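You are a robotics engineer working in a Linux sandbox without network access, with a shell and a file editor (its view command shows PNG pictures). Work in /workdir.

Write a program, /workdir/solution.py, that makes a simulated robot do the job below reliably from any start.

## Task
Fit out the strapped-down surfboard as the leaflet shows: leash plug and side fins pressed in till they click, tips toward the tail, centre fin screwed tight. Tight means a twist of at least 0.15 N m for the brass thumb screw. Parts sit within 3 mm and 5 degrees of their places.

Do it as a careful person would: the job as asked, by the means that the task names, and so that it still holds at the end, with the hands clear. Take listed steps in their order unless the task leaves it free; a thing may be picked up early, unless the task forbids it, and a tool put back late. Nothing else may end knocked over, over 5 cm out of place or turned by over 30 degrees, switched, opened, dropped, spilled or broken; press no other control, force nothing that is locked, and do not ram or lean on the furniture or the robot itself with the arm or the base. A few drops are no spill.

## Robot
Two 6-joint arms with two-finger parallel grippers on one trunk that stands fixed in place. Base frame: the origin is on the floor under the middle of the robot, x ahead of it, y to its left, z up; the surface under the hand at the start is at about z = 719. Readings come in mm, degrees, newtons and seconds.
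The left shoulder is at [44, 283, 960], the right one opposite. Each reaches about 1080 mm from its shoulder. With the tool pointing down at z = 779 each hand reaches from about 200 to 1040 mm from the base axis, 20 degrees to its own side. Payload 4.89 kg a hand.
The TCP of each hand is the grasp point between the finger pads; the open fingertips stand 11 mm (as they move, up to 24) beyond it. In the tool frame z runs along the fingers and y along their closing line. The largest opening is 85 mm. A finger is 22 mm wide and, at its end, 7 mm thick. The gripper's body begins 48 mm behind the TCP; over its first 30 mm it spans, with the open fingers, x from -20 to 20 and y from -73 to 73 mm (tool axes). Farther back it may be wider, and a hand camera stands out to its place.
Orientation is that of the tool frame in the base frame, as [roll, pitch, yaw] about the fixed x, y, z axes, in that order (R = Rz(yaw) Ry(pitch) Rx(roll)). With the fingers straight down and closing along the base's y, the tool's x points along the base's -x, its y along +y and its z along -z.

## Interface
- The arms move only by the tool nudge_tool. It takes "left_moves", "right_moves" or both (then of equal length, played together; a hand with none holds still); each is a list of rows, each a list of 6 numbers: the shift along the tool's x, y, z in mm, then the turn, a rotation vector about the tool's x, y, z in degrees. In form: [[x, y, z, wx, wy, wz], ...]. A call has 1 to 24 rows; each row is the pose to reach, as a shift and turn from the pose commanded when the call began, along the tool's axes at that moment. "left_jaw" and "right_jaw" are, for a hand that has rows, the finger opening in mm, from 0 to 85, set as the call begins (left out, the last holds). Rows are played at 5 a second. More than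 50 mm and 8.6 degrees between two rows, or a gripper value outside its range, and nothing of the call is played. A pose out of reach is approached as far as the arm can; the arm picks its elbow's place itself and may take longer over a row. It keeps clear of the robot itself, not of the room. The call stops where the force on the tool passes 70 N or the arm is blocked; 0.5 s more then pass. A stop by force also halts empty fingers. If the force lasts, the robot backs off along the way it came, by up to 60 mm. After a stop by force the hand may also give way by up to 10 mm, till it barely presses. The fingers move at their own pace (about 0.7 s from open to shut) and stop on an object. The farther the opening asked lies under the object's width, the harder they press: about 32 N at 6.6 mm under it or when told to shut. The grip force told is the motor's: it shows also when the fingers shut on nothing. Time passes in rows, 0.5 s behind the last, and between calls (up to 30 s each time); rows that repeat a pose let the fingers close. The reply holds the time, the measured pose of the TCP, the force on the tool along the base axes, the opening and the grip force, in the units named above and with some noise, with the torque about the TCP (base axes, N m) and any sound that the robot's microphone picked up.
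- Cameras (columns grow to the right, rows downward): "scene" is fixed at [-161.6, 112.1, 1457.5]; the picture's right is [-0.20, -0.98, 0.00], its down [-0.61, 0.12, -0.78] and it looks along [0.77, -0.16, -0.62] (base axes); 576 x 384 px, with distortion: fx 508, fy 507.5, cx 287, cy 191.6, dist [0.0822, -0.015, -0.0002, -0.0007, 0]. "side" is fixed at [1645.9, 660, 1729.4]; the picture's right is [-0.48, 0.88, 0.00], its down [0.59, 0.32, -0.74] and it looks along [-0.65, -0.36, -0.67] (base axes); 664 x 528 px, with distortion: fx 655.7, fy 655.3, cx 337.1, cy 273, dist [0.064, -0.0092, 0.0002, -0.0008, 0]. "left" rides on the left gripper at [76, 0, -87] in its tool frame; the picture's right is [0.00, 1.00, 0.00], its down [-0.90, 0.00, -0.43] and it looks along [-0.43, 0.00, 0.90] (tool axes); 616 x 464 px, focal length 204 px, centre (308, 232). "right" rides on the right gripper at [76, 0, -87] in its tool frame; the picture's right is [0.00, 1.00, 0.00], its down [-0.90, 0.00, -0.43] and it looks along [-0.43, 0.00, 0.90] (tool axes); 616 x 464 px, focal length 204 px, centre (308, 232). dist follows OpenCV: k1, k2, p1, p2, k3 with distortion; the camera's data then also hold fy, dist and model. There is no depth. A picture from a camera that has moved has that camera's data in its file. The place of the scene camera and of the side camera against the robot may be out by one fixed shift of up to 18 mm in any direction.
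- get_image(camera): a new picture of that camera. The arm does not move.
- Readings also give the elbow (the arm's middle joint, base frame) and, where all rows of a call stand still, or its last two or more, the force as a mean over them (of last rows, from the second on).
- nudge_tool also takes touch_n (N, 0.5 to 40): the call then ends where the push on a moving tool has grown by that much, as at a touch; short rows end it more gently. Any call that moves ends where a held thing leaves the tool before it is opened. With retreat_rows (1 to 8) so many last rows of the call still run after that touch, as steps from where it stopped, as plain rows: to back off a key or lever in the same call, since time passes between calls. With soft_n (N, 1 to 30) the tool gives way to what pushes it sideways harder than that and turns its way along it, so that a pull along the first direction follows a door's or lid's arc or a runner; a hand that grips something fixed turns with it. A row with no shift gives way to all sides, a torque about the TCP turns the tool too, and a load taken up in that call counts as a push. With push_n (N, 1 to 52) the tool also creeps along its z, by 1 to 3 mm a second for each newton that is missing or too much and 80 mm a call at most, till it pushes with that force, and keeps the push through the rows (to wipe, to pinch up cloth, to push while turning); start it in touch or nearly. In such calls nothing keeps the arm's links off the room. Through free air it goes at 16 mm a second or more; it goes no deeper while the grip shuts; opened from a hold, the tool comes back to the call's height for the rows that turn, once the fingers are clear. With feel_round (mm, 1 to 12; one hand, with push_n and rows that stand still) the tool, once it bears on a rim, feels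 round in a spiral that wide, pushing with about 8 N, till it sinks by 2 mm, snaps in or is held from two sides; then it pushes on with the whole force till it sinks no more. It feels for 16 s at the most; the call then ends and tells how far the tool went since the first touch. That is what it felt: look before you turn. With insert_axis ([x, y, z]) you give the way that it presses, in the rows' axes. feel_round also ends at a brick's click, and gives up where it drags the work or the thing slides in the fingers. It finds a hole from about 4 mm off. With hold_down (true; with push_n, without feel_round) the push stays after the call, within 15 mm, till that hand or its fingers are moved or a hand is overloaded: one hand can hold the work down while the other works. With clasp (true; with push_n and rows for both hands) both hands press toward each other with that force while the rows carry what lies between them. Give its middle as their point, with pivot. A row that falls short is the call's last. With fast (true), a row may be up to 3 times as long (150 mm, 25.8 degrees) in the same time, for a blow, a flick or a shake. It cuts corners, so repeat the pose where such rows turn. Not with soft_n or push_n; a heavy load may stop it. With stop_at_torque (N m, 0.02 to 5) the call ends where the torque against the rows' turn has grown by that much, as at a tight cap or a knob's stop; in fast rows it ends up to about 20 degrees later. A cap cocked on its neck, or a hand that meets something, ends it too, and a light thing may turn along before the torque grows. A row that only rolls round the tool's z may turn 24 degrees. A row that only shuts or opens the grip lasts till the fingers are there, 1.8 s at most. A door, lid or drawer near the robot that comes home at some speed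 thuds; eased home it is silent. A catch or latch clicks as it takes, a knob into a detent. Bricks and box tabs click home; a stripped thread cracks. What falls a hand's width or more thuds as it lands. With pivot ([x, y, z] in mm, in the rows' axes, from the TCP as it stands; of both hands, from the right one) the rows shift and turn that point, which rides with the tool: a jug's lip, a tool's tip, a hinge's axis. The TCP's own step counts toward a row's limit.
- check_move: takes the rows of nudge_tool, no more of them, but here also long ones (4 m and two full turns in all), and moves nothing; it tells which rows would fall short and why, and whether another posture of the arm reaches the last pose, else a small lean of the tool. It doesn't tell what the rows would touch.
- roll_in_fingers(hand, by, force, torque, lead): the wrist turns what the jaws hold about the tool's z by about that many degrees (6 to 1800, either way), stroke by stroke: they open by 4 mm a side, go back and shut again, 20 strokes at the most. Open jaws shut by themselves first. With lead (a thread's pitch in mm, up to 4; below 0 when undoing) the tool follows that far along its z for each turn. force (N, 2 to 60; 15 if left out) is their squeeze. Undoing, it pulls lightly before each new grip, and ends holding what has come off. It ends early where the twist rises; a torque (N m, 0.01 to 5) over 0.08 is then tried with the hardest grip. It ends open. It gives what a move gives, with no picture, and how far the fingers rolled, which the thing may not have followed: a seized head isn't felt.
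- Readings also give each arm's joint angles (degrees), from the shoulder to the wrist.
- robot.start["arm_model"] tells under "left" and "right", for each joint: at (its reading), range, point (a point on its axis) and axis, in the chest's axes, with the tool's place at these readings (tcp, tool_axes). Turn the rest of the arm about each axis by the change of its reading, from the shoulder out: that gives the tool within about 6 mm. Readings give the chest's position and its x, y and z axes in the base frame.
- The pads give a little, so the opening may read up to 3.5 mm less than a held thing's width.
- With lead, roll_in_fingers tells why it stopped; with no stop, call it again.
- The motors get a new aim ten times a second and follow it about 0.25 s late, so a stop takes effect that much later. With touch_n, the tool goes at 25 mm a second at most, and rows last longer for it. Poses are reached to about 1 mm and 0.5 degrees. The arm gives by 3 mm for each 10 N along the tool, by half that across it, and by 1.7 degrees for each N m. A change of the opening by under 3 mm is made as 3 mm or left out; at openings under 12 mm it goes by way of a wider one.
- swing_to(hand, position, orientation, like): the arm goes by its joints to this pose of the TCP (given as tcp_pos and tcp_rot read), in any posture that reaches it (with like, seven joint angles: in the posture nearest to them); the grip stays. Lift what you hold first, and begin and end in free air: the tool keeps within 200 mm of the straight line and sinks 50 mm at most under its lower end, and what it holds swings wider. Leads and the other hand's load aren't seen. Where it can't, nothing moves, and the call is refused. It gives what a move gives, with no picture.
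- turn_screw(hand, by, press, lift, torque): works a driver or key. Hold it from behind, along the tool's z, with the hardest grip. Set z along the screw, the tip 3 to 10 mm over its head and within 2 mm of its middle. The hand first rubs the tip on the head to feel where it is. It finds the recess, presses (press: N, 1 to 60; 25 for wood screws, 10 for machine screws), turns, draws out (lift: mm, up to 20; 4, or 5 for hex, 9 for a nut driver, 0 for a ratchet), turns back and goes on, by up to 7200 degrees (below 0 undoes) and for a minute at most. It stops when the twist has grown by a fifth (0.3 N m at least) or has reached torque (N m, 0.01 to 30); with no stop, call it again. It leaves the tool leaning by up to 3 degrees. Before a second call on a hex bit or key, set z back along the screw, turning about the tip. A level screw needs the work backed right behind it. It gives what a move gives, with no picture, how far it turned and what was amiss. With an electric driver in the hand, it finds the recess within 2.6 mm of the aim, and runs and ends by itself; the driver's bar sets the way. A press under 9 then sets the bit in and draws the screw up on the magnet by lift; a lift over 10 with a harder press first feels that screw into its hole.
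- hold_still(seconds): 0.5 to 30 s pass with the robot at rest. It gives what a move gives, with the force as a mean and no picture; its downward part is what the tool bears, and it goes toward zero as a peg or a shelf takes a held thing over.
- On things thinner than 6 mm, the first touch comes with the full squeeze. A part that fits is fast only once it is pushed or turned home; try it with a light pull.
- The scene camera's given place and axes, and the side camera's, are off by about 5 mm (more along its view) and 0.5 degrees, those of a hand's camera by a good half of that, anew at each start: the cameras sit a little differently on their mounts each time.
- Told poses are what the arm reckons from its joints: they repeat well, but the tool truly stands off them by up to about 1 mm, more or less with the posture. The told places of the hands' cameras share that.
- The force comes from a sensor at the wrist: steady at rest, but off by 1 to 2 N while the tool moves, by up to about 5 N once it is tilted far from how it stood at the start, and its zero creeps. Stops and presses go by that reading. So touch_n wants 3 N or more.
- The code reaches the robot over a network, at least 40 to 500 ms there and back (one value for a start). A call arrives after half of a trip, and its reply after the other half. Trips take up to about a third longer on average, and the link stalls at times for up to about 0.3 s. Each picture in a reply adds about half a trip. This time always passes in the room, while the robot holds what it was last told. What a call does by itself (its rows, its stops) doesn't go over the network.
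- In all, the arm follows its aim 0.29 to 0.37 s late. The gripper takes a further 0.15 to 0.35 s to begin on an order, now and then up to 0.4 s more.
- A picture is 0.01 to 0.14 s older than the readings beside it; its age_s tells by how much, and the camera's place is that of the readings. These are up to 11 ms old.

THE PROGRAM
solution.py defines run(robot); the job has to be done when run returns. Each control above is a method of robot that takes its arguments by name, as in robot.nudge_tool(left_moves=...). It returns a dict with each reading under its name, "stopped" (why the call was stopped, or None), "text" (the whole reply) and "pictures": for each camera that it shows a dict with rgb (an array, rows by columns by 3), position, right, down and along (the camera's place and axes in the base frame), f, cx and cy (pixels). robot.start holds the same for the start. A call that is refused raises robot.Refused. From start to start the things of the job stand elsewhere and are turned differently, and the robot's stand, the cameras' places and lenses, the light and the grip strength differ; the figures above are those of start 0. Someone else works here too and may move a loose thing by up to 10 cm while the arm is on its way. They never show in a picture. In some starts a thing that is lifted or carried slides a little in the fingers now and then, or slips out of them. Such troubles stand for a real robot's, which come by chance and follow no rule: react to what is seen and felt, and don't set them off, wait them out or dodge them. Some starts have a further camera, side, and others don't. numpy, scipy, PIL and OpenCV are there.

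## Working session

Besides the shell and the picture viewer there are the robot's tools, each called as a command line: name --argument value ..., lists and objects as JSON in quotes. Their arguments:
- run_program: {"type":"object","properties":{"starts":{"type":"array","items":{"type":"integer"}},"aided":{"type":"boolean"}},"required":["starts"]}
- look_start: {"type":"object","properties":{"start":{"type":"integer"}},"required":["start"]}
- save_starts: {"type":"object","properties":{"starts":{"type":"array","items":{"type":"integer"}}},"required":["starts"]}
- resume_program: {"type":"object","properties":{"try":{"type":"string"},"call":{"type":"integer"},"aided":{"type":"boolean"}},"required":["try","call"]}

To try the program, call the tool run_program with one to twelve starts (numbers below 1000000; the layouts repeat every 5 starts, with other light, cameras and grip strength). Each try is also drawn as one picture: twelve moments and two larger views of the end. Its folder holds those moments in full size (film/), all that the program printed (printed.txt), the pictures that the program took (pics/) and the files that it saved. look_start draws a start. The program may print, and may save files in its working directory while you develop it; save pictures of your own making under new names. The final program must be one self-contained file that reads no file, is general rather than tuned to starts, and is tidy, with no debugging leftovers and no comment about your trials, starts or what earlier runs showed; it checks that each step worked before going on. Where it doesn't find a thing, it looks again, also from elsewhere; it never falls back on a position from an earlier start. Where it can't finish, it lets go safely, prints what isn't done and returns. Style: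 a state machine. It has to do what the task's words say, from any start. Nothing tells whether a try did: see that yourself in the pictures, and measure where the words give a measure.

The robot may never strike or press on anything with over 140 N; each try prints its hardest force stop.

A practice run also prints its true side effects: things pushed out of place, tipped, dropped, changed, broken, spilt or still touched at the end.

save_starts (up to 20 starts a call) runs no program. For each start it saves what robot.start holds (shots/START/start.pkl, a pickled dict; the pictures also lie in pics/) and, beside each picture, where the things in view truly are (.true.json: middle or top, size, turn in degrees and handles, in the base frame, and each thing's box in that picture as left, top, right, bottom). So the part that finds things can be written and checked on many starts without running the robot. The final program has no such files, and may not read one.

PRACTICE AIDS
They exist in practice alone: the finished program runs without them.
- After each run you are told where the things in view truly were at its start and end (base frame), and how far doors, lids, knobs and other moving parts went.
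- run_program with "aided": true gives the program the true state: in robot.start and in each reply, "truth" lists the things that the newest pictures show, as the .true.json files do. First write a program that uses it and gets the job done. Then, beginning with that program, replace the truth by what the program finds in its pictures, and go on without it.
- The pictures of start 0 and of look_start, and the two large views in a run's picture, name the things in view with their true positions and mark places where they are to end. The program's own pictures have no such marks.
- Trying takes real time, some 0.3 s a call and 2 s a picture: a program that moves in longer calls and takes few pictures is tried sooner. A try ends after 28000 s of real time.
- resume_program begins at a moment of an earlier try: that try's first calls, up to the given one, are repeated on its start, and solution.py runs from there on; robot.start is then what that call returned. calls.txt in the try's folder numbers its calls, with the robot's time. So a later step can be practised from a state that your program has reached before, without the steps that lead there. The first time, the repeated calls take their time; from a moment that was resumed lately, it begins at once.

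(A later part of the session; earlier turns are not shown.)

```bash
cd /workdir && cat src/3_vision.py
```

```text
# -------------------------------------------------------------------------------- vision

Fit = namedtuple("Fit", "pose share count")


class View:
    """A picture with its camera."""

    def __init__(self, picture, arm=None):
        self.rgb = cv2.GaussianBlur(np.asarray(picture["rgb"], np.float32), (0, 0), 0.7)
        turn = Rotation.from_matrix(np.c_[picture["right"], picture["down"], picture["along"]])
        self.told = pose(*picture["position"], *turn.as_rotvec(degrees=True))
        self.focal = np.array([picture["f"], picture.get("fy", picture["f"])])
        self.centre = np.array([picture["cx"], picture["cy"]]) - 0.5
        self.bulge = picture.get("dist", (0, 0))[:2]
        self.arm = arm
        self.gains = arm.gains if arm else np.ones(3)
        self.hidden = np.zeros(self.rgb.shape[:2], np.uint8)
        if arm:
            self.tool = arm.tool
            for block in hand_blocks(arm.opening):
                self.hide(apply(self.tool, block), 3 if arm.calibrated else 10)

    @property
    def camera(self):
        return self.told @ self.arm.mount if self.arm else self.told

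    def _stretch(self, flat):
        square = np.minimum(np.sum(flat ** 2, axis=-1, keepdims=True), 2)
        return 1 + self.bulge[0] * square + self.bulge[1] * square ** 2

    def pixels(self, points):
        """Where points given in the camera's frame show."""
        flat = points[..., :2] / np.maximum(points[..., 2:], 1)
        return flat * self._stretch(flat) * self.focal + self.centre

    def project(self, points):
        return self.pixels(apply(inv(self.camera), points))

    def on_level(self, pixels, height):
        """Where the rays of these pixels meet a level plane."""
        flat = (pixels - self.centre) / self.focal
        flat = flat / self._stretch(flat / self._stretch(flat))
        rays = np.c_[flat, np.ones(len(flat))] @ self.camera[:3, :3].T
        eye = self.camera[:3, 3]
        return eye + rays * (height - eye[2]) / np.minimum(rays[:, 2:], -1e-3)

    def hide(self, points, margin):
        """Leaves what lies behind these points out of all searches."""
        hull = cv2.convexHull(np.clip(self.project(points), -5000, 5000).round().astype(np.int32))
        cv2.fillConvexPoly(self.hidden, hull, 1)
        cv2.polylines(self.hidden, [hull], True, 1, 2 * margin)

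    def sample(self, pixels, image=None):
        """The values at a grid of pixels, and whether each is in plain sight."""
        grid = np.clip(pixels, -9, 9999).astype(np.float32)
        values = cv2.remap(self.rgb if image is None else image, grid, None, cv2.INTER_LINEAR,
                           borderMode=cv2.BORDER_REPLICATE)
        return values, cv2.remap(self.hidden, grid, None, cv2.INTER_NEAREST, borderValue=1) == 0

    def balance(self, board):
        """Finds the gains that make the board's paint white in this camera."""
        spots = [(x, y, 0) for x in range(-330, 0, 30) for y in (-65, -40, 40, 65)]
        values, in_sight = self.sample(self.project(apply(board, spots))[None])
        values = values[in_sight]
        values = values[(values.min(axis=1) > 0.6 * values.max(axis=1)) & (values.min(axis=1) > 70)]
        if len(values) >= 8:
            self.gains = np.median(values.mean(axis=1, keepdims=True) / values, axis=0)

    def likeness(self, shape):
        """From 0 to 1: how much each pixel looks like the paint of this part."""
        hsv = cv2.cvtColor(np.float32(self.rgb * self.gains), cv2.COLOR_RGB2HSV)
        width, dull = (22, 0.15) if shape is TEAL else (10, 0.4)
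        return np.exp(-0.5 * (wrap(hsv[..., 0] - shape.hue) / width) ** 2) * np.clip((hsv[..., 1] - dull) / 0.3, 0, 1)


def dark_to_light(inner, outer):
    """Judges the edge of a dark flange on the white board."""
    return (outer.min(axis=-1) > 1.25 * inner.min(axis=-1) + 10) & (inner.min(axis=-1) > 0.5 * inner.max(axis=-1))


def any_edge(inner, outer):
    return np.ones(inner.shape[:2])


def paint_ends(colour):
    """Judges edges that have this colour inside and another one outside."""
    def tint(rgb):
        return (rgb + 4) / np.sum(rgb + 4, axis=-1, keepdims=True)

    def judge(inner, outer):
        near, far = (norm(tint(side) - tint(colour), axis=-1) for side in (inner, outer))
        return np.exp(-(near / 0.16) ** 2) * np.clip(0.25 + (far - near) / 0.06, 0.02, 1)
    return judge


def find_edges(view, to_camera, outline, judge, reach):
    """Seeks each sample of an outline within `reach` pixels.

    Returns the points found, their pixels and normals, and how many samples were in sight.
    """
    points = outline[:, 0]
    at, ahead, outside = (view.pixels(apply(to_camera, points + 0.2 * shift))
                          for shift in (0, outline[:, 1], outline[:, 2]))
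    along = unit(ahead - at)
    normal = along[:, ::-1] * (1, -1)
    normal *= np.sign(np.sum(normal * (outside - at), axis=1, keepdims=True))
    steps = np.arange(-reach - 2.5, reach + 2.51, 0.5)
    grid = at[:, None] + steps[:, None] * normal[:, None]
    profile = np.mean([view.sample(grid + shift * along[:, None])[0] for shift in (-1, 0, 1)], axis=0)
    in_sight = view.sample(grid)[1]
    slope = profile[:, 6:-2] - profile[:, 2:-6]
    grey = slope.mean(axis=-1, keepdims=True)
    strength = norm(grey + 2 * (slope - grey), axis=-1)
    score = strength * judge(profile[:, :-8], profile[:, 8:]) * in_sight[:, :-8] * in_sight[:, 8:]
    score *= np.exp(-0.5 * (steps[4:-4] / reach) ** 2)
    peaks = (strength[:, 1:-1] >= strength[:, :-2]) & (strength[:, 1:-1] > strength[:, 2:])
    score = score[:, 1:-1] * peaks
    rows, best = np.arange(len(points)), score.argmax(axis=1)
    before, top, after = (strength[rows, best + i] for i in range(3))
    shift = steps[5:-5][best] + 0.25 * (before - after) / np.minimum(before - 2 * top + after, -1e-6)
    found = score[rows, best] > 7
    pixels = at + shift[:, None] * normal
    return points[found], pixels[found], normal[found], int(in_sight[:, len(steps) // 2].sum())


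def adjust(sightings, to_camera, spread, reaches):
    """Finds the numbers that lay outlines on the edges in the pictures.

    sightings: (view, outline, judge); to_camera(numbers, view) poses the outline; spread is how
    far from zero each number is expected.  Returns the numbers, and the share and the count of
    samples that then lie on an edge.
    """
    spread = np.r_[spread, 0.4]
    free = spread > 0
    scaled = np.zeros(free.sum())

    def numbers(values):
        full = np.zeros(len(spread))
        full[free] = values * spread[free]
        return full[:-1], full[-1]

    def misses(values):
        guess, bloom = numbers(values)
        poses = {view: to_camera(guess, view) for view in views}
        return np.concatenate([np.sum((view.pixels(apply(poses[view], points)) - pixels) * normal, axis=1) + bloom
                               for view, points, pixels, normal, _ in edges])

    def costs(values):
        miss = misses(values) / softness
        return np.r_[np.sign(miss) * np.sqrt(np.log1p(miss ** 2)), values]

    views = {view for view, _, _ in sightings}
    for reach in reaches:
        softness = max(0.6, reach / 4)
        edges = [(view, *find_edges(view, to_camera(numbers(scaled)[0], view), outline, judge, reach))
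                 for view, outline, judge in sightings]
        scaled = least_squares(costs, scaled, max_nfev=25).x
    count = int(np.sum(np.abs(misses(scaled)) < 1.2))
    return numbers(scaled)[0], count / max(1, sum(edge[-1] for edge in edges)), count


def fit_pose(sightings, guess, spread, reaches):
    """Refines the pose of a thing; spread is given along and about its own axes."""
    change, share, count = adjust(sightings, lambda x, view: inv(view.camera) @ guess @ pose(*x), spread, reaches)
    return Fit(guess @ pose(*change), share, count)


def board_sightings(views):
    return [(view, BOARD_EDGES, dark_to_light) for view in views]


def colour_of(view, shape, where):
    values, in_sight = view.sample(view.project(apply(where, shape.core))[None])
    return np.median(values[in_sight] if in_sight.any() else values[0], axis=0)


def fit_part(views, shape, guess, spread, reaches):
    sightings = [(view, shape.outline(apply(inv(guess), view.camera[:3, 3])),
                  paint_ends(colour_of(view, shape, guess)) if isinstance(shape, Fin) else any_edge)
                 for view in views]
    return fit_pose(sightings, guess, spread, reaches)


def fit_mouth(view, board, mouth):
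    """Where a place on the board stands in this picture, by the flanges round it."""
    outline = BOARD_EDGES - [mouth[:3, 3], (0, 0, 0), (0, 0, 0)]
    outline = outline[norm(outline[:, 0], axis=1) < 130]
    return fit_pose([(view, outline, dark_to_light)], board @ mouth, (1.5, 1.5, 0.7, 0, 0, 0.3), (4, 2, 2))


def find_board(view, height):
    """Matches dark patches on white with the pattern of the flanges; its scale gives the height."""
    white = cv2.morphologyEx(view.rgb.min(axis=2), cv2.MORPH_CLOSE, np.ones((41, 41), np.uint8))
    dark = (view.rgb.max(axis=2) < 0.65 * white) & (white > 60) & (view.hidden == 0)
    count, labels, stats, _ = cv2.connectedComponentsWithStats(dark.astype(np.uint8))
    patches = []
    for label in range(1, count):
        if 12 < stats[label, cv2.CC_STAT_AREA] < 8000:
            flat = view.on_level(np.argwhere(labels == label)[:, ::-1], height)[:, :2]
            middle, size, _ = cv2.minAreaRect(flat.astype(np.float32))
            if 18 < max(size) < 260 and 12 < min(size) < 60:
                patches.append((complex(*middle), max(size)))
    if len(patches) < 3:
        return None
    middles, lengths = (np.array(column) for column in zip(*patches))
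    pattern = FLANGES[:, 0] + 1j * FLANGES[:, 1]
    best, match = 2.3, None
    for i, j in itertools.permutations(range(len(patches)), 2):
        for a, b in itertools.combinations(range(len(pattern)), 2):
            turn = (middles[i] - middles[j]) / (pattern[a] - pattern[b])
            if 0.65 < abs(turn) < 1.5:
                expected = (pattern - pattern[a]) * turn + middles[i]
                miss = np.abs(expected[:, None] - middles) + 0.5 * np.abs(FLANGES[:, 2:3] * abs(turn) - lengths)
                score = np.maximum(0, 1 - miss.min(axis=1) / 20).sum()
                if score > best:
                    best, match = score, (expected[0], turn)
    if match is None:
        return None
    cup, turn = match
    eye = view.camera[:3, 3]
    guess = pose(*(eye + ((cup.real, cup.imag, height) - eye) / abs(turn)), rz=np.angle(turn, deg=True))
    fit = fit_pose(board_sightings([view]), guess, (10, 10, 10, 0, 0, 3), (5, 3, 2))
    return fit if fit.share > 0.5 and fit.count > 120 else None


def level_grid(frame, half, pitch):
    ticks = np.arange(-half, half + 0.01, pitch)
    x, y = np.meshgrid(ticks, ticks)
    return apply(frame, np.dstack([x, y, np.zeros_like(x)]))


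def find_rack(views, around, half, pitch, turns):
    """Seeks a teal fin between side fins of either colour, on a level grid round a pose.

    Returns the rack's pose, the fin in each slot and a score from 0 to 1.
    """
    grid = level_grid(around, half + 150, pitch)
    evidence = {}
    for fin in (TEAL, ORANGE, YELLOW):
        paint = [view.likeness(fin) for view in views]
        evidence[fin] = []
        for spot in fin.core:
            values, in_sight = np.swapaxes([view.sample(view.project(grid + UP * spot[2]), image)
                                            for view, image in zip(views, paint)], 0, 1)
            doubt = 0.3
            mean = (np.sum(np.sqrt(values) * in_sight, axis=0) / (in_sight.sum(axis=0) + doubt)) ** 2
            evidence[fin].append(mean.astype(np.float32))

    def blade(fin, y, turn):
        shifts = apply(pose(rz=turn), fin.core + (0, y, 0))[:, :2] / pitch
        return np.mean([cv2.warpAffine(layer, np.c_[np.eye(2), -shift], layer.shape)
                        for layer, shift in zip(evidence[fin], shifts)], axis=0)

    orders = [order[:2] + (TEAL,) + order[2:] for order in set(itertools.permutations((ORANGE, YELLOW) * 2))]
    best = (None, None, 0.0)
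    for turn in turns:
        scores = {(fin, y): np.log(blade(fin, y, turn) + 0.02)
                  for y in RACK_SLOTS for fin in ((ORANGE, YELLOW) if y else (TEAL,))}
        for order in orders:
            total = np.exp((sum(scores[key] for key in zip(order, RACK_SLOTS)) + scores[TEAL, 0]) / 6)
            cell = np.unravel_index(total.argmax(), total.shape)
            if total[cell] > best[2]:
                best = placed(around @ pose(rz=turn), grid[cell]), order, total[cell]
    return best


def fit_rack(views, guess, stock, spread, reaches):
    """Refines the rack's pose by its bolts and by the fins in it; stock maps a slot's y to its fin."""
    bolts = np.vstack([ring_edges(bolt, 4, 12) for bolt in RACK_BOLTS])
    sightings = [(view, bolts, any_edge) for view in views]
    for view, (y, fin) in itertools.product(views, stock.items()):
        eye = apply(inv(guess @ pose(y=y)), view.camera[:3, 3])
        outline = fin.blade_outline(eye)[np.abs(unit(eye - fin.blade_edges[:, 0])[:, 1]) > 0.3]
        if fin is TEAL:
            outline = np.vstack([outline, TONGUE_EDGES])
        if len(outline):
            sightings.append((view, outline + [(0, y, 0), (0, 0, 0), (0, 0, 0)],
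                              paint_ends(colour_of(view, fin, guess @ pose(y=y)))))
    return fit_pose(sightings, guess, spread, reaches)


def round_spots(views, shape, around, half):
    """Points on the level of a pose where the views see a patch of this round part's colour and size."""
    pitch = 2.0
    radius = norm(level_grid(np.eye(4), 24, pitch), axis=-1)
    disc, ring = (np.float32(area / area.sum()) for area in (radius < 12, (radius > 16) & (radius < 24)))
    grid = level_grid(around, half, pitch)
    scores = []
    for view in views:
        values, in_sight = view.sample(view.project(grid), view.likeness(shape))
        scores.append(cv2.filter2D(values, -1, disc - ring) * in_sight)
    total = np.mean(scores, axis=0) - 0.5 * np.std(scores, axis=0)
    peaks = (total == ndimage.maximum_filter(total, 13)) & (total > 0.03)
    return grid[peaks][np.argsort(-total[peaks])][:8]


def find_bar(view, plug):
    """The turn of the plug's bright bar against the pose given, and how well it stands out."""
    turns = np.arange(-90, 90, 1.0)
    spots = np.array([(x, 0, -3.0) for x in (-7, -6, -5, -4, 4, 5, 6, 7)])
    values, _ = view.sample(view.project(np.array([apply(plug @ pose(rz=turn), spots) for turn in turns])))
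    light = ndimage.gaussian_filter1d(values[..., 1:].mean(axis=(1, 2)), 5, mode="wrap")
    return turns[light.argmax()], light.max() / (np.median(light) + 5)
```

```bash
cd /workdir && cat src/4_plan.py
```

```text
# ------------------------------------------------------------------------------ planning

# hold: the tool's pose in the part's frame; the hand comes and goes along its z by `run_in`.
Grip = namedtuple("Grip", "hold opening width run_in cost")


class Part:
    def __init__(self, shape, where, slot=None):
        self.shape, self.pose, self.slot = shape, where, slot
        self.fitted = False


def face_grips(fin):
    """Pinches of the blade, leaning toward nose or tail, with the palm clear of the tip."""
    for lean, turn in itertools.product(range(-60, 61, 5), (0, 180)):
        hold = pose(0.1 * fin.height, 0, 0.62 * fin.height, ry=lean) @ DOWN @ pose(rz=turn)
        edge = apply(inv(hold), fin.hull)
        back = max(0, -38 - edge[np.abs(edge[:, 0]) < 35, 2].min())
        yield Grip(hold @ pose(z=-back), 28, (2.5, 9.0), 30 - edge[:, 2].min() - back, abs(lean) + turn / 3)


def edge_grips(fin):
    """Grips across the blade's chord, with the hand leaning out of the blade's plane."""
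    size = fin.height / ORANGE.height
    for lean, turn in itertools.product((50, -50), (90, -90)):
        hold = pose(17 * size, 0, 61.3 * size, ry=18) @ pose(rx=lean) @ DOWN @ pose(z=2, rz=turn)
        yield Grip(hold, 85, (55 * size, 73 * size), 60, 150 + 20 * (lean * turn > 0))


def round_grips(shape):
    """Grips across the head, with the fingertips well down its side."""
    for lean, turn in itertools.product((0, 10, -10, 20, -20, 30, -30), range(-180, 180, 15)):
        hold = pose(z=-6, rz=turn) @ pose(ry=lean) @ DOWN @ pose(z=7 - abs(lean) / 6 - fingertip(24))
        yield Grip(hold, 38, (20.0, 27.0), 24, 3 * abs(lean) + abs(turn) / 6)


def grips_for(shape):
    if isinstance(shape, Fin):
        return [*face_grips(shape), *edge_grips(shape)]
    return list(round_grips(shape))


class Bench:
    """What is known of the workplace, and the ways that the arms may take through it."""

    def __init__(self, board):
        self.board = board
        self.rack = None
        self.parts = []

    @property
    def table(self):
        return self.board[2, 3] - BOARD_OVER_TABLE

    @property
    def far_side(self):
        return -np.sign(inv(self.board)[1, 3])

    def clearance(self, balls, ignore=None):
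        """The least room between these balls and the table, board, leaflet, rack and parts."""
        centres = balls[:, :3]
        x, y, z = apply(inv(self.board), centres).T
        beside = np.maximum(np.abs(y) - np.interp(x, *BOARD_PLAN), x - BOARD_PLAN[0][-1])
        before_leaflet = 185 + 0.35 * z - self.far_side * y
        rooms = [z + BOARD_OVER_TABLE, np.maximum(beside, z), np.max([before_leaflet, z - 185, -130 - x], axis=0)]
        if self.rack is not None:
            x, y, z = apply(inv(self.rack), centres).T
            rooms.append(np.max([RACK_PLAN[0][0] - x, x - RACK_PLAN[0][1], np.abs(y) - RACK_PLAN[1][1], z], axis=0))
        hulls = [apply(part.pose, part.shape.hull) for part in self.parts if part is not ignore]
        if hulls:
            rooms.append(cKDTree(np.vstack(hulls)).query(centres)[0] - 3)
        return np.min(np.min(rooms, axis=0) - balls[:, 3])

    def room(self, arm, tools, opening, part=None, held=None):
        """The least room round the arm, and round the part if it is held, at these poses."""
        balls = [arm.posture(tool, opening).balls for tool in tools]
        if held is not None:
            balls += [np.c_[apply(tool @ held, part.shape.hull), np.full(len(part.shape.hull), 3)] for tool in tools]
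        return self.clearance(np.vstack(balls), part)

    def route(self, arm, goal, opening, part=None, held=None):
        """The lowest way up, across and down to a pose that keeps clear of all that is known."""
        start = arm.aim
        rolls = [arm.posture(tool).roll for tool in (start, goal)]
        for height in max(start[2, 3], goal[2, 3]) + np.arange(0, 400, 25):
            first, last = (arm.within_reach(raised(tool, height - tool[2, 3]), 2) for tool in (start, goal))
            stations = [first, last]
            if abs(rolls[0] - rolls[1]) > 120:
                stations.insert(1, arm.upright((first + last)[:3, 3] / 2, np.mean(rolls)))
            across = [first] + [arm.within_reach(tool, 2) for tool in rows_through(stations, 28)]
            ends = rows_through([start, first], 28) + rows_through([goal, last], 28)
            if self.room(arm, across, opening, part, held) > 20 and self.room(arm, ends, opening, part, held) > 0:
                return across + [goal]
        raise Trouble(f"there is no clear way for the {arm.name} arm")

    def strain(self, arm, grip, part, where):
        """What it costs in reach and room to use a grip on a part at a pose; infinite if it can't be done."""
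        tool = where @ grip.hold
        tools = [tool, tool @ pose(z=-grip.run_in), raised(tool, 26)]
        postures = [arm.posture(tool) for tool in tools]
        slack = min(posture.slack for posture in postures)
        if not 2 < slack < 580 or max(abs(posture.roll) for posture in postures) > 165:
            return np.inf
        room = self.room(arm, tools, grip.opening, part)
        return 2 * max(0, 12 - slack) + 4 * max(0, 6 - room) if room > 0 else np.inf

    def best_grip(self, arms, part, source, target):
        """The cost, arm and grip that best take a part from one pose to another."""
        best = (np.inf, None, None)
        for grip, arm in itertools.product(sorted(grips_for(part.shape), key=lambda grip: grip.cost), arms):
            cost = grip.cost
            for where in (target, source):
                if cost < best[0]:
                    cost += self.strain(arm, grip, part, where)
            if cost < best[0]:
                best = (cost, arm, grip)
        return best
```

```bash
cd /workdir && cat src/5_job.py
```

```text
# ------------------------------------------------------------------------- state machine

class State(Enum):
    SURVEY = auto()
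    CALIBRATE = auto()
    STUDY_RACK = auto()
    CHOOSE = auto()
    GRASP = auto()
    CARRY = auto()
    SHOW = auto()
    ENTER = auto()
    PRESS_FIN = auto()
    PRESS_PLUG = auto()
    TIGHTEN = auto()
    INSPECT = auto()
    FINISH = auto()
    DONE = auto()


Step = namedtuple("Step", "name shape x y")


def leaflet(far):
    """The steps in their order; of each pair of fins, the one beyond the centre fin comes first."""
    return [Step("leash plug", PLUG, 0, 0), Step("centre fin", TEAL, -113.1, 0), Step("thumb screw", SCREW, -201.1, 0),
            Step("far front fin", ORANGE, -300, 135 * far), Step("near front fin", ORANGE, -300, -135 * far),
            Step("far rear fin", YELLOW, -150, 110 * far), Step("near rear fin", YELLOW, -150, -110 * far)]


def search_pattern(shape):
    """The offsets over which a part that stands on a rim is slid."""
    if isinstance(shape, Fin):
        across = (0.7, 1.4, 0, -0.7, -1.4, -2.1, -2.8, 0.7, 2.1, 2.8, 0)
        return [(x, y) for x in (0, 1.8, -1.8, 3.6, -3.6) for y in across]
    angles = np.sqrt(np.arange(2, 70) * 4 * np.pi)
    return np.c_[np.cos(angles), np.sin(angles)] * 0.1 * angles[:, None]


class Job:
    def __init__(self, robot):
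        self.link = Link(robot)
        self.arms = [Arm(self.link, name) for name in ("left", "right")]
        self.bench = None
        self.todo = leaflet(1)

    def run(self):
        state = State.SURVEY
        while state is not State.DONE:
            try:
                state = getattr(self, state.name.lower())()
            except Trouble as trouble:
                print("TROUBLE", trouble, self.arm.opening, self.arm.tool[:3, 3])
                self.link.call("hold_still", seconds=2)  # DBG
                self.arm.look()  # DBG
                print(truth_of(self.part))  # DBG
                self.link.call("get_image", camera="scene")  # DBG
                print(truth_of(self.part))  # DBG
                state = State.DONE

    def travel(self, arm, goal, jaw=None):
        arm.glide(*self.bench.route(arm, goal, arm.opening if jaw is None else jaw), jaw=jaw)

    def park(self, arm):
        rest = arm.upright(arm.base + (390, arm.side * 180, 140))
        if gap(arm.aim, rest)[0] > 20:
            self.travel(arm, rest)

    def make_way_for(self, arm):
        self.park(self.arms[1 - self.arms.index(arm)])

    def survey(self):
        arms = {arm.name: arm for arm in self.arms}
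        views = [View(picture, arms.get(name)) for name, picture in self.link.robot.start["pictures"].items()]
        fits = [fit for fit in (find_board(view, self.arms[0].base[2] - 150) for view in views) if fit]
        self.bench = bench = Bench(max(fits, key=lambda fit: fit.count).pose)
        self.todo = leaflet(bench.far_side)
        for view in views:
            view.balance(bench.board)
        around = bench.board @ pose(100, 0, RACK_OVER_TABLE - BOARD_OVER_TABLE)
        rack, order, score = find_rack(views, around, 450, 6, range(-180, 180, 10))
        self.stock_rack(rack, order)
        return State.CALIBRATE

    def stock_rack(self, rack, order):
        self.bench.rack = rack
        self.bench.parts = [Part(fin, rack @ pose(y=y), y) for y, fin in zip(RACK_SLOTS, order)]

    def calibrate(self):
        bench = self.bench
        boards = []
        for arm in sorted(self.arms, key=lambda arm: -norm(arm.base - bench.rack[:3, 3])):
            self.make_way_for(arm)
            middle = arm.within_reach(placed(DOWN, apply(bench.board, (-140, -30 * bench.far_side, 170))), 35)[:3, 3]
            high, low = (lambda roll, drop=drop: arm.upright(middle - UP * drop, roll) for drop in (0, 115))
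            aslant = [low(0) @ pose(z=55, rx=lean) @ pose(z=-130) for lean in (-28, 28)]
            views = []
            for tool in (high(-50), high(120), low(120), low(30), low(-60), *aslant):
                self.travel(arm, arm.within_reach(tool, 15), jaw=85)
                views.append(arm.look())
            first = find_board(views[0], bench.board[2, 3]) or find_board(views[1], bench.board[2, 3])
            guess = first.pose if first else bench.board
            found, share, count = adjust(
                board_sightings(views), lambda x, view: inv(view.told @ pose(*x[:6])) @ guess @ pose(*x[6:]),
                (3, 3, 4, 0.5, 0.5, 0.5, 8, 8, 8, 0.1, 0.1, 2), (14, 8, 4, 2, 2))
            arm.mount, bench.board = pose(*found[:6]), guess @ pose(*found[6:9], rz=found[11])
            boards.append(bench.board)
            arm.calibrated = True
            views[1].balance(bench.board)
            arm.gains = views[1].gains
            print(arm.name, found.round(2), round(share, 2), count, six(bench.board).round(2))  # DBG
        bench.board = between(*boards, 0.5)
        return State.STUDY_RACK

    def study_rack(self):
        bench = self.bench
        arm = min(self.arms, key=lambda arm: norm(arm.base - bench.rack[:3, 3]))
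        self.make_way_for(arm)
        views = []
        for x, y in ((-20, -120), (-20, 0), (-20, 110)):
            tool = placed(bench.board @ DOWN, apply(placed(bench.board, bench.rack[:3, 3]), (x, y, 190)))
            self.travel(arm, arm.within_reach(tool, 15), jaw=85)
            views.append(arm.look())
        around = placed(bench.board, (*bench.rack[:2, 3], bench.table + RACK_OVER_TABLE))
        rack, order, score = find_rack(views, around, 90, 3, range(-180, 180, 4))
        fit = fit_rack(views, rack, dict(zip(RACK_SLOTS, order)), (6, 6, 0.3, 0, 0, 2), (7, 4, 2))
        self.stock_rack(fit.pose, order)
        print(arm.name, 'rack', score, six(inv(rack) @ fit.pose), fit.share, six(inv(bench.board) @ fit.pose))  # DBG
        for shape in (PLUG, SCREW):
            spots = [*round_spots(views, shape, bench.rack @ pose(z=17), 220), apply(bench.rack, RACK_SCREW)]
            fits = [fit_part(views, shape, placed(bench.rack, spot), (4, 4, 1, 0, 0, 0), (5, 3, 2)) for spot in spots]
            print(shape.name, [round(fit.share, 2) for fit in fits])  # DBG
            fit = fits[0] if shape is PLUG else fits[-1]
            bench.parts.append(Part(shape, fit.pose))
        return State.CHOOSE

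    def choose(self):
        bench = self.bench
        if not self.todo:
            return State.FINISH
        step = self.todo[0]
        parts = [part for part in bench.parts if part.shape is step.shape and not part.fitted]
        for y in (step.y, -step.y):
            self.place = pose(step.x, y)
            self.relay = y != step.y
            target = bench.board @ self.place @ pose(z=max(0, step.shape.depth - 15) + 9 * (step.shape is PLUG))
            plans = [(*bench.best_grip(self.arms, part, part.pose, target), part) for part in parts]
            cost, self.arm, self.grip, self.part = min(plans, key=lambda plan: plan[0])
            if cost < np.inf:
                print(step.name, self.arm.name, 'cost', cost, 'slot', self.part.slot, 'relay', self.relay)  # DBG
                return State.GRASP
        raise Trouble(f"no arm can bring the {step.shape.name} to its place")

    def grasp(self):
        arm, grip, part = self.arm, self.grip, self.part
        self.make_way_for(arm)
        if isinstance(part.shape, Round):
            views = []
            for tool in (part.pose @ grip.hold @ pose(x=-15, z=-90), part.pose @ grip.hold @ pose(z=-grip.run_in)):
                self.travel(arm, tool, jaw=grip.opening)
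                views.append(arm.look())
            fit = fit_part(views, part.shape, part.pose, (3, 3, 0.7, 0, 0, 0), (5, 3, 2))
            print('  located', six(inv(part.pose) @ fit.pose), round(fit.share, 2), fit.pose[:3, 3], truth_of(part))  # DBG
            part.pose = fit.pose
            if part.shape is PLUG:
                part.pose = part.pose @ pose(rz=find_bar(views[0], part.pose)[0])
        else:
            self.travel(arm, part.pose @ grip.hold @ pose(z=-grip.run_in), jaw=grip.opening)
            view = arm.look()
            if part.slot is None:
                fit = fit_mouth(view, self.bench.board, pose(self.place[0, 3], -self.place[1, 3]))
                where = raised(fit.pose, 1.2)
            else:
                stock = {other.slot: other.shape for other in self.bench.parts if other.slot is not None}
                fit = fit_rack([view], self.bench.rack, stock, (1, 1, 0.3, 0, 0, 0.2), (3, 2))
                where = fit.pose @ pose(y=part.slot)
            print('  located', six(inv(part.pose) @ where), round(fit.share, 2), fit.count)  # DBG
            part.pose = where
        if not arm.move(part.pose @ grip.hold, step=5, touch=6):
            raise Trouble(f"the hand met something at the {part.shape.name}")
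        offset = six(inv(arm.tool) @ part.pose @ grip.hold)
        arm.set_jaw(0)
        print('  shut', arm.opening, arm.read('gripper_force'), arm.force, six(inv(arm.aim) @ arm.tool))  # DBG
        if not grip.width[0] < arm.opening < grip.width[1]:
            raise Trouble(f"the fingers missed the {part.shape.name}")
        self.held = pose(*(offset * (1, 0, 1, 0, 1, 0))) @ inv(grip.hold)
        arm.look()  # DBG
        part.slot = None
        self.shows = 0
        arm.glide(raised(arm.aim, 26), step=4)
        return State.CARRY

    def tool_for(self, depth, offset=(0, 0)):
        """The pose of the tool that has the held part's foot this deep in the mouth."""
        return self.mouth @ pose(*offset, self.part.shape.depth - depth) @ inv(self.held)

    def foot(self, tool):
        """The offset and the depth of the held part's foot in the mouth, at this pose of the tool."""
        x, y, z = apply(inv(self.mouth) @ tool @ self.held, -UP * self.part.shape.depth)
        return np.array([x, y]), -z

    def carry(self):
        arm, part, bench = self.arm, self.part, self.bench
        self.mouth = bench.board @ self.place
        arm.glide(*bench.route(arm, self.tool_for(-20), arm.opening, part, self.held), step=30)
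        view = arm.look()
        if isinstance(part.shape, Round) or self.grip.opening > 80:
            spread = (2, 0.3, 0.7, 0, 0, 0) if isinstance(part.shape, Round) else (3, 1, 2, 0.5, 4, 0.3)
            fit = fit_part([view], part.shape, arm.tool @ self.held, spread, (8, 4, 2))
            print('  in hand', six(inv(arm.tool @ self.held) @ fit.pose), round(fit.share, 2))  # DBG
            if self.grip.opening > 80:
                self.held = inv(arm.tool) @ fit.pose
        print('  expect', expect(part, arm.tool @ self.held), arm.opening, truth_of(part))  # DBG
        view.hide(apply(arm.tool @ self.held, part.shape.hull), 2)
        fit = fit_mouth(view, bench.board, self.place)
        print('  mouth', six(inv(self.mouth) @ fit.pose), round(fit.share, 2), fit.count)  # DBG
        self.mouth = fit.pose
        if part.shape is SCREW:
            fit = fit_pose([(view, ring_edges((0, 0, -0.7), 2.3, 24), any_edge)], self.mouth, (1, 0.5, 0, 0, 0, 0), (3, 2))
            print('  hole', six(inv(self.mouth) @ fit.pose), round(fit.share, 2), fit.count)  # DBG
            self.mouth = fit.pose
        return State.ENTER

    def show(self):
        """Holds the part up to the other hand's camera, to learn how it now sits in the fingers."""
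        arm, part, bench = self.arm, self.part, self.bench
        helper = self.arms[1 - self.arms.index(arm)]
        self.shows += 1
        if self.shows > 4:
            raise Trouble(f"the {part.shape.name} does not go in")
        arm.glide(arm.within_reach(raised(arm.aim, 25), 1), step=5)
        stage = np.array([arm.base[0] + 470, 0, bench.table + 400])
        arm.glide(*bench.route(arm, placed(DOWN, stage), arm.opening, part, self.held), step=30)
        middle = apply(arm.tool @ self.held, part.shape.hull).mean(axis=0)
        self.travel(helper, placed(DOWN @ pose(rx=50 * helper.side), middle + (-20, 225 * helper.side, 60)) @ pose(*-CAMERA), jaw=85)
        view = helper.look()
        for block in hand_blocks(arm.opening):
            view.hide(apply(arm.tool, block), 2)
        self.park(helper)
        fit = fit_part([view], part.shape, arm.tool @ self.held, (8, 0, 8, 0, 8, 0), (18, 12, 6, 3, 2))
        print('  shown', six(inv(arm.tool @ self.held) @ fit.pose), round(fit.share, 2), fit.count, expect(part, fit.pose), truth_of(part))  # DBG
        self.held = inv(arm.tool) @ fit.pose
        return State.CARRY

    def push(self):
        """The force on the tool in the mouth's axes."""
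        return self.arm.force @ self.mouth[:3, :3]

    def enter(self):
        arm, shape = self.arm, self.part.shape
        if not arm.move(self.tool_for(-2), step=2, touch=4, rest=4) or self.push()[2] > 2.2:
            return State.SHOW
        offsets = iter(search_pattern(shape))
        offset, depth = np.zeros(2), 2.0
        goal = {PLUG: 2.8, SCREW: 4.0}.get(shape, 6.0)
        while True:
            arm.move(self.tool_for(depth, offset), step=1.2, rest=3)
            at, sunk = self.foot(arm.tool)
            print('   aim', np.array(offset), round(depth, 1), 'at', at, round(sunk, 1), 'F', self.push())  # DBG
            if sunk > goal:
                break
            if self.push()[2] < 2.2:
                depth += 1.5
                continue
            offset = next(offsets, None)
            if offset is None:
                return State.SHOW
            depth -= 0.3 * (self.push()[2] - 4)
        self.centre = at + 0.2 * self.push()[:2]
        arm.move(self.tool_for(depth, self.centre), rest=3)
        return {PLUG: State.PRESS_PLUG, SCREW: State.TIGHTEN}.get(shape, State.PRESS_FIN)

    def let_go(self):
        arm = self.arm
        self.part.pose = arm.tool @ self.held
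        arm.set_jaw(self.grip.opening)
        arm.glide(arm.within_reach(arm.aim @ pose(z=-self.grip.run_in), 1), step=12)

    def bear_down(self, most):
        """Presses harder step by step, keeping the tool over one spot, till a click or this force."""
        arm = self.arm
        clicks, spot = self.link.clicks(), arm.tool[:3, 3]
        for _ in range(30):
            drift = (arm.tool[:3, 3] - spot)[:2] * (arm.force[2] > 6)
            arm.move(pose(*(-0.6 * drift), -2.5) @ arm.aim, step=1.3, rest=2)
            print('   press', (arm.tool[:3, 3] - spot) @ self.mouth[:3, :3], 'tool over mouth', round(arm.tool[2, 3] - self.mouth[2, 3], 1), 'F', self.push(), arm.opening)  # DBG
            if self.link.clicks() > clicks or arm.force[2] > most:
                break
        clicked = self.link.clicks() > clicks
        arm.move(placed(arm.aim, (*spot[:2], arm.tool[2, 3])), step=4)
        return clicked

    def press_fin(self):
        arm, shape = self.arm, self.part.shape
        arm.move(self.tool_for(12, self.centre), step=2, rest=3)
        print('   deep', self.foot(arm.tool), self.push())  # DBG
        clicked = self.bear_down(1.5 if self.relay else 15 if shape is TEAL else 50)
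        print('   clicked', clicked, self.foot(arm.tool), self.push())  # DBG
        self.let_go()
        return State.CHOOSE if self.relay else State.INSPECT

    def press_plug(self):
        arm = self.arm
        self.let_go()
        arm.look()  # DBG
        print('  released', truth_of(self.part))  # DBG
        arm.set_jaw(0)
        arm.move(self.mouth @ pose(*self.centre, fingertip(0) - 3) @ DOWN, step=2, touch=3)
        clicked = self.bear_down(50)
        print('   clicked', clicked)  # DBG
        self.bear_down(20)  # DBG
        arm.glide(raised(arm.aim, 40), step=10)
        self.part.pose = self.mouth
        return State.INSPECT

    def tighten(self):
        self.let_go()
        part = self.part
        part.pose = placed(self.mouth, part.pose[:3, 3])
        point = self.mouth[:3, 3] + UP * (fingertip(24) + 12.5)
        arm = max(self.arms, key=lambda arm: min(8, arm.posture(arm.upright(point)).slack) + (arm is self.arm))
        self.make_way_for(arm)
        self.arm = arm
        self.travel(arm, raised(placed(self.mouth @ DOWN, point), 20), jaw=36)
        view = arm.look()
        fit = fit_part([view], SCREW, self.mouth @ pose(z=22.5), (1, 1, 1, 0, 0, 0), (5, 3, 2))
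        print('  standing', six(inv(self.mouth) @ fit.pose), fit.share, truth_of(part))  # DBG
        view.hide(apply(self.mouth @ pose(z=22.5), SCREW.hull), 2)
        self.mouth = fit_mouth(view, self.bench.board, self.place).pose
        arm.glide(self.mouth @ pose(z=fingertip(24) + 12.5) @ DOWN, step=4, touch=5)
        for _ in range(8):
            reply = self.link.call("roll_in_fingers", hand=arm.name, by=720, force=20, torque=0.25, lead=0.7)
            arm.look()  # DBG
            print('   roll', reply.get('fingers rolled'), reply.get('strokes'), reply['stopped'], arm.tool[:3, 3], arm.force, arm.read('wrist_torque'), truth_of(part))  # DBG
            if reply["stopped"]:
                break
        arm.reset_aim()
        arm.glide(raised(arm.aim, 20), step=8)
        return State.INSPECT

    def inspect(self):
        self.arm.set_jaw(max(40, self.arm.opening))
        self.arm.look()
        print('  fitted', self.mouth[:3, 3], truth_of(self.part))  # DBG
        self.part.fitted = True
        self.todo.pop(0)
        return State.CHOOSE

    def finish(self):
        for arm in self.arms:
            self.park(arm)
        return State.DONE


def run(robot):
    Job(robot).run()
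```

```bash
cd /workdir && cat dev/build.sh dev/wrap.py dev/off.py dev/ed.py; ls runs 2>/dev/null || ls
```

```text
#!/bin/bash
# build.sh [final | extra files]
cd /workdir
if [ "$1" = final ]; then cat src/*.py | grep -v '# DBG$' > solution.py; else cat src/*.py "$@" dev/wrap.py > solution.py; fi
python3 -c "
import ast;ast.parse(open('solution.py').read());exec(open('solution.py').read(),{})" && wc -l solution.py


# ======================= development wrapper (not part of the final program)
import pickle as _pk, traceback as _tb, re as _re
np.set_printoptions(precision=2, suppress=True, linewidth=200)
_run = run
class _Rec:
    def __init__(s, robot):
        s._r = robot; s.start = robot.start; s.Refused = robot.Refused; s.log = []; s.truth = robot.start.get('truth'); s.n = 0
        s._keep('start', {}, robot.start)
    def _keep(s, name, kw, r):
        d = dict(r)
        d['pictures'] = {k: {**p, 'rgb': cv2.imencode('.png', np.asarray(p['rgb']))[1].tobytes()} for k, p in r.get('pictures', {}).items()}
        s.log.append((name, kw, d, _STATE[0]))
    def __getattr__(s, name):
        def f(**kw):
            s.n += 1
            try:
                r = getattr(s._r, name)(**kw)
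            except s.Refused as e:
                s.log.append((name, kw, str(e), _STATE[0])); raise
            s._keep(name, kw, r)
            if name == 'get_image' and r.get('truth'): s.truth = r['truth']
            x = [l for l in r['text'].split('\n') if _re.match('heard|stopped', l)]
            if x: print('      #%d' % s.n, name, [l[:150] for l in x])
            return r
        return f
_STATE = ['']
REC = [None]
def truth_of(part):
    T = [t for t in (REC[0].truth or []) if part.shape.name in t['name']]
    return ' '.join('T%s y%d t%d f%d' % (np.array(t['centre'], int), t['yaw'], t['tilt'], t['foot_top_z'][0]) for t in T)
def expect(part, where):
    h = part.shape.hull
    return 'E%s y%.1f t%.1f f%.1f' % (apply(where, (h.max(0) + h.min(0)) / 2).round(1), heading(where[:3, 0]), tilt(where), apply(where, h)[:, 2].min())
import builtins as _b
_LINES = []
def print(*a):
    line = ' '.join(str(x) for x in a); _LINES.append(line)
    if _re.match(r'[A-Z]|  shown', line) or _re.search('thud|crack|force on the tool passed|blocked|left the', line): _b.print(line[:1500 if 'Traceback' in line else 220])
def _wrap_state(name):
    f = getattr(Job, name)
    def g(self):
        _STATE[0] = name
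        if name not in QUIET: print('== #%d t=%.0f %s' % (REC[0].n, self.link.readings['t'], name))
        return f(self)
    setattr(Job, name, g)
QUIET = ()
for _s in State:
    if hasattr(Job, _s.name.lower()): _wrap_state(_s.name.lower())
def run(robot):
    REC[0] = rec = _Rec(robot)
    try:
        _run(rec)
    except Exception:
        print(_tb.format_exc())
    finally:
        open('dbg.txt', 'w').write('\n'.join(_LINES) + '\n')
        _b.print('snaps', sum('snap' in l for l in _LINES), 'tight', sum('rose to the torque' in l and '#' in l for l in _LINES))
        _pk.dump(rec.log, open('log.pkl', 'wb'))
import sys,pickle,json,time,types,glob
for f in sorted(glob.glob('/workdir/src/*.py')): exec(compile(open(f).read(),f,'exec'))
np.set_printoptions(precision=2,suppress=True,linewidth=170)
def save(f,im): cv2.imwrite(f,np.ascontiguousarray(np.clip(im,0,255).astype(np.uint8)[...,::-1]))
def overlay(view,pts,scale=2,crop=None,col=(0,255,0)):
    px=view.project(pts); im=view.rgb.copy(); im[view.hidden>0]=im[view.hidden>0]*0.7+(0,0,40)
    x0=y0=0
    if crop:
        c=np.median(px,axis=0).astype(int); x0=int(np.clip(c[0]-crop,0,im.shape[1]-2*crop)); y0=int(np.clip(c[1]-crop,0,im.shape[0]-2*crop)); im=im[y0:y0+2*crop,x0:x0+2*crop]
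    im=np.ascontiguousarray(np.clip(cv2.resize(im,None,fx=scale,fy=scale,interpolation=cv2.INTER_CUBIC),0,255).astype(np.uint8))
    for p in (px-(x0,y0)+0.5)*scale-0.5:
        if abs(p).max()<1e4: cv2.circle(im,(int(round(p[0])),int(round(p[1]))),1,col,-1)
    return im
def tile(ims,cols):
    h=max(i.shape[0] for i in ims); w=max(i.shape[1] for i in ims)
    ims=[np.pad(i,((0,h-i.shape[0]),(0,w-i.shape[1]),(0,0))) for i in ims]
    while len(ims)%cols: ims.append(ims[0]*0)
    return np.vstack([np.hstack(ims[i:i+cols]) for i in range(0,len(ims),cols)])
def old_views(run,mount=(0.3,-3.7,-1.2,0,-0.39,0)):
    s=pickle.load(open('/workdir/shots/0/start.pkl','rb')); link=Link(types.SimpleNamespace(start=s)); arms={n:Arm(link,n) for n in('left','right')}
    arms['left'].mount=pose(*mount); arms['left'].calibrated=True
    V=[]
    for d in pickle.load(open(f'/workdir/runs/{run}_start0/shots.pkl','rb')):
        link.readings=d['reading']; v=View(d,arms[d['hand']]); v.tag=d['tag']; v.truth=d['truth']; v.reading=d['reading']; V.append(v)
    return V,arms
def load(run):
    log=pickle.load(open(glob.glob(f'/workdir/runs/{run}/log.pkl')[0],'rb'))
    for n,kw,r,st in log:
        if isinstance(r,dict):
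            for p in r['pictures'].values(): p['rgb']=cv2.imdecode(np.frombuffer(p['rgb'],np.uint8),1)
    return log
class End(BaseException): pass
class Replay:
    class Refused(Exception): pass
    def __init__(s,log,upto=None): s.log=log; s.start=log[0][2]; s.n=0; s.upto=upto or len(log)-1
    def __getattr__(s,name):
        def f(**kw):
            s.n+=1
            if s.n>s.upto or s.log[s.n][0]!=name: raise End(s.n)
            if isinstance(s.log[s.n][2],str): raise s.Refused(s.log[s.n][2])
            return s.log[s.n][2]
        return f
def views_of(run):
    """all views of a run, with the mounts that it printed"""
    import re
    log=load(run); link=Link(types.SimpleNamespace(start=log[0][2])); arms={n:Arm(link,n) for n in('left','right')}; V={}; boards={}
    for l in open((glob.glob(f'/workdir/runs/{run}/dbg.txt')+[f'/workdir/runs/{run}/printed.txt'])[0]):
        m=re.match(r'(left|right) \[(.*?)\].*\[(.*?)\]',l)
        if m: a=arms[m[1]]; a.mount=pose(*map(float,m[2].split()[:6])); a.calibrated=True; boards[m[1]]=pose(*map(float,m[3].split()))
    k={'left':0,'right':0}
    for i,(n,kw,r,st) in enumerate(log):
        if isinstance(r,str): continue
        if 'left_tcp_pos' in r: link.readings=r
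        if n=='get_image':
            c=kw['camera']; v=View(r['pictures'][c],arms.get(c)); v.state=st; v.truth=r.get('truth'); v.name=c; v.n=i; V[i]=v
            if c in k:
                k[c]+=1
                if k[c]==2 and c in boards: v.balance(boards[c]); arms[c].gains=v.gains
    return V,boards,log

def sub(f,a,b):
    s=open(f).read(); assert s.count(a)==1,(f,a,s.count(a)); open(f,'w').write(s.replace(a,b))
def cut(f,a,b,new):
    s=open(f).read(); i=s.index(a); j=s.index(b,i) if b else len(s); open(f,'w').write(s[:i]+new+s[j:])
BASE,ARM,VIS,PLAN,JOB=('/workdir/src/'+f for f in ('1_base.py','2_arm.py','3_vision.py','4_plan.py','5_job.py'))
002_start0
003_start0
004_start0
005_start0
006_start0
007_start0
008_start0
008_start2
008_start3
008_start4
009_start0
010_start1
010_start2
010_start3
010_start4
011_start10
011_start11
011_start12
011_start13
011_start3
011_start5
011_start6
011_start7
011_start8
011_start9
```

```bash
cd /workdir && cut -c1-230 runs/011_start8/dbg.txt | head -120
```

```text
== #0 t=0 survey
== #0 t=0 calibrate
left [ 1.11 -0.02  1.72  0.16  0.04  0.06 -1.01 -0.91 -1.94 -0.03 -0.04 -0.02] 0.99 1362 [ 815.49 -195.26  811.21   -0.     -0.   -103.67]
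right [ 2.87 -1.83  4.74 -0.   -0.36  0.01 -0.55 -1.42 -4.86 -0.1  -0.02 -0.18] 0.99 1473 [ 814.45 -196.14  811.7    -0.     -0.   -103.93]
== #34 t=75 study_rack
right rack 0.67828536 [ 4.9  -1.03  0.22  0.    0.   -0.15] 0.8584070796460177 [355.86 -70.46 -71.48   0.     0.    -0.15]
leash plug [0.94, 0.64]
thumb screw [0.32, 0.42, 0.91, 0.35, 0.35, 0.32, 0.36, 0.29, 0.9]
== #40 t=86 choose
leash plug right cost 0.0 slot None relay False
== #40 t=86 grasp
  located [ 0.18  0.28 -0.14  0.    0.    0.  ] 0.96 [ 644.68 -427.12  757.97] T[ 645 -427  749] y-110 t0 f740
  shut 24.1 31.8 [-0.57 -0.01  0.53] [-0.3  -0.3   0.05  0.    0.   -0.15]
== #48 t=101 carry
  in hand [ 1.06  0.07  0.07  0.   -0.   -0.  ] 0.63
  expect E[ 815.  -195.4  839.8] y-103.9 t0.2 f831.5 24.1 T[ 815 -195  841] y-105 t0 f831
  mouth [ 0.85 -0.36  0.42  0.    0.   -0.12] 0.98 52
== #50 t=105 enter
   aim [0. 0.] 2.0 at [0.26 0.09] 2.2 F [-0.17 -0.51  0.4 ]
   aim [0. 0.] 3.5 at [-0.03  0.02] 3.2 F [-0.54 -0.4   1.38]
== #54 t=114 press_plug
  released T[ 815 -196  818] y-105 t0 f809
      #59 nudge_tool ["stopped in row 9 (right hand): the force on the tool changed by as much as was asked; the commanded pose now lies on the row's line, as far along as t"]
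   press [-0.12  0.07 -0.2 ] tool over mouth 36.7 F [ 0.18 -0.76  3.77] 0.0
   press [-0.24  0.15 -0.7 ] tool over mouth 36.2 F [ 0.47 -1.31  6.27] 0.0
   press [-0.22  0.46 -4.  ] tool over mouth 32.9 F [ 0.67 -1.21  4.68] 0.0
   press [-0.12  0.49 -4.8 ] tool over mouth 32.1 F [ 1.07 -1.99  8.14] 0.0
   press [-0.02  0.1  -5.7 ] tool over mouth 31.2 F [ 0.25 -1.09 11.63] 0.0
   press [ 0.   0.  -6.2] tool over mouth 30.7 F [ 0.58 -1.48 14.27] 0.0
      #66 nudge_tool ['heard: snap']
   press [ -0.22   0.05 -10.4 ] tool over mouth 26.5 F [-0.06 -0.21 11.93] 0.0
   clicked True
   press [0. 0. 0.] tool over mouth 26.6 F [ 0.42 -0.66  3.89] 0.0
   press [0. 0. 0.] tool over mouth 26.6 F [ 0.9  -1.6   7.79] 0.0
   press [ 0.   0.  -0.1] tool over mouth 26.5 F [ 1.47 -2.86 13.33] 0.0
   press [ 0.   0.  -0.2] tool over mouth 26.4 F [ 2.02 -3.97 17.25] 0.0
   press [ 0.   0.  -0.2] tool over mouth 26.4 F [ 2.81 -5.27 22.88] 0.0
== #74 t=148 inspect
  fitted [ 814.43 -196.44  811.88] T[ 815 -196  806] y-105 t0 f797
== #76 t=150 choose
centre fin right cost 0.0 slot 0 relay False
== #76 t=150 grasp
  located [-0.16  0.16  0.23  0.    0.    0.09] 0.91 193
  shut 6.4 31.0 [ 0.07 -0.21  0.49] [-0.4  -0.23 -0.6   0.1  -0.1   0.04]
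== #82 t=165 carry
  expect E[843.7 -77.7 906.3] y-103.9 t0.1 f831.5 6.4 T[844 -76 907] y-104 t0 f832
  mouth [ 0.91 -0.13  0.33  0.    0.   -0.09] 0.99 130
== #84 t=170 enter
   aim [0. 0.] 2.0 at [-0.33  0.24] 1.3 F [ 0.18 -0.32  0.54]
   aim [0. 0.] 3.5 at [ 0.23 -0.34] 3.1 F [ 0.35 -0.48  0.47]
   aim [0. 0.] 5.0 at [ 0.01 -0.29] 4.6 F [ 0.35 -0.4   0.39]
   aim [0. 0.] 6.5 at [ 0.3  -0.22] 6.1 F [ 0.37 -0.44  0.64]
== #90 t=183 press_fin
   deep (array([ 0.25, -0.44]), np.float64(11.70837141961945)) [ 0.3  -0.6   0.51]
   press [-0.27  0.24 -2.5 ] tool over mouth 88.6 F [ 0.21 -0.36  0.54] 6.4
   press [ 0.03  0.32 -3.8 ] tool over mouth 87.3 F [-0.18 -0.25  2.83] 6.4
   press [ 0.03  0.32 -3.8 ] tool over mouth 87.3 F [ 0.21 -0.58  7.09] 6.4
   press [ 0.05  0.22 -3.8 ] tool over mouth 87.3 F [ 0.55 -0.59 12.37] 6.4
   press [ 0.02 -0.1  -3.8 ] tool over mouth 87.3 F [-0.48  0.16 16.13] 6.4
   clicked False (array([ 0.1 , -0.12]), np.float64(15.584314421048626)) [0.17 0.24 2.02]
== #99 t=200 inspect
  fitted [841.6  -86.72 811.78] T[844 -77 872] y-104 t0 f797
== #101 t=202 choose
thumb screw right cost 8.439921247978646 slot None relay False
== #101 t=202 grasp
  located [0.01 0.23 0.59 0.   0.   0.  ] 0.81 [ 586.07 -406.27  758.86] T[ 586 -406  743] y-104 t0 f728
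  shut 23.7 31.6 [-0.26 -0.12  1.03] [-0.22  0.08 -0.46  0.1  -0.1  -0.05]
== #109 t=217 carry
      #110 nudge_tool ['heard: thud', 'stopped in row 24 (right hand): the held thing left the tool; the commanded pose is now the measured one']
TROUBLE the right arm stopped: stopped in row 24 (right hand): the held thing left the tool; the commanded pose is now the measured one 0.0 [843.6 -17.7 949. ]
T[853   9 824] y104 t90 f808
T[853   9 824] y104 t90 f808
```

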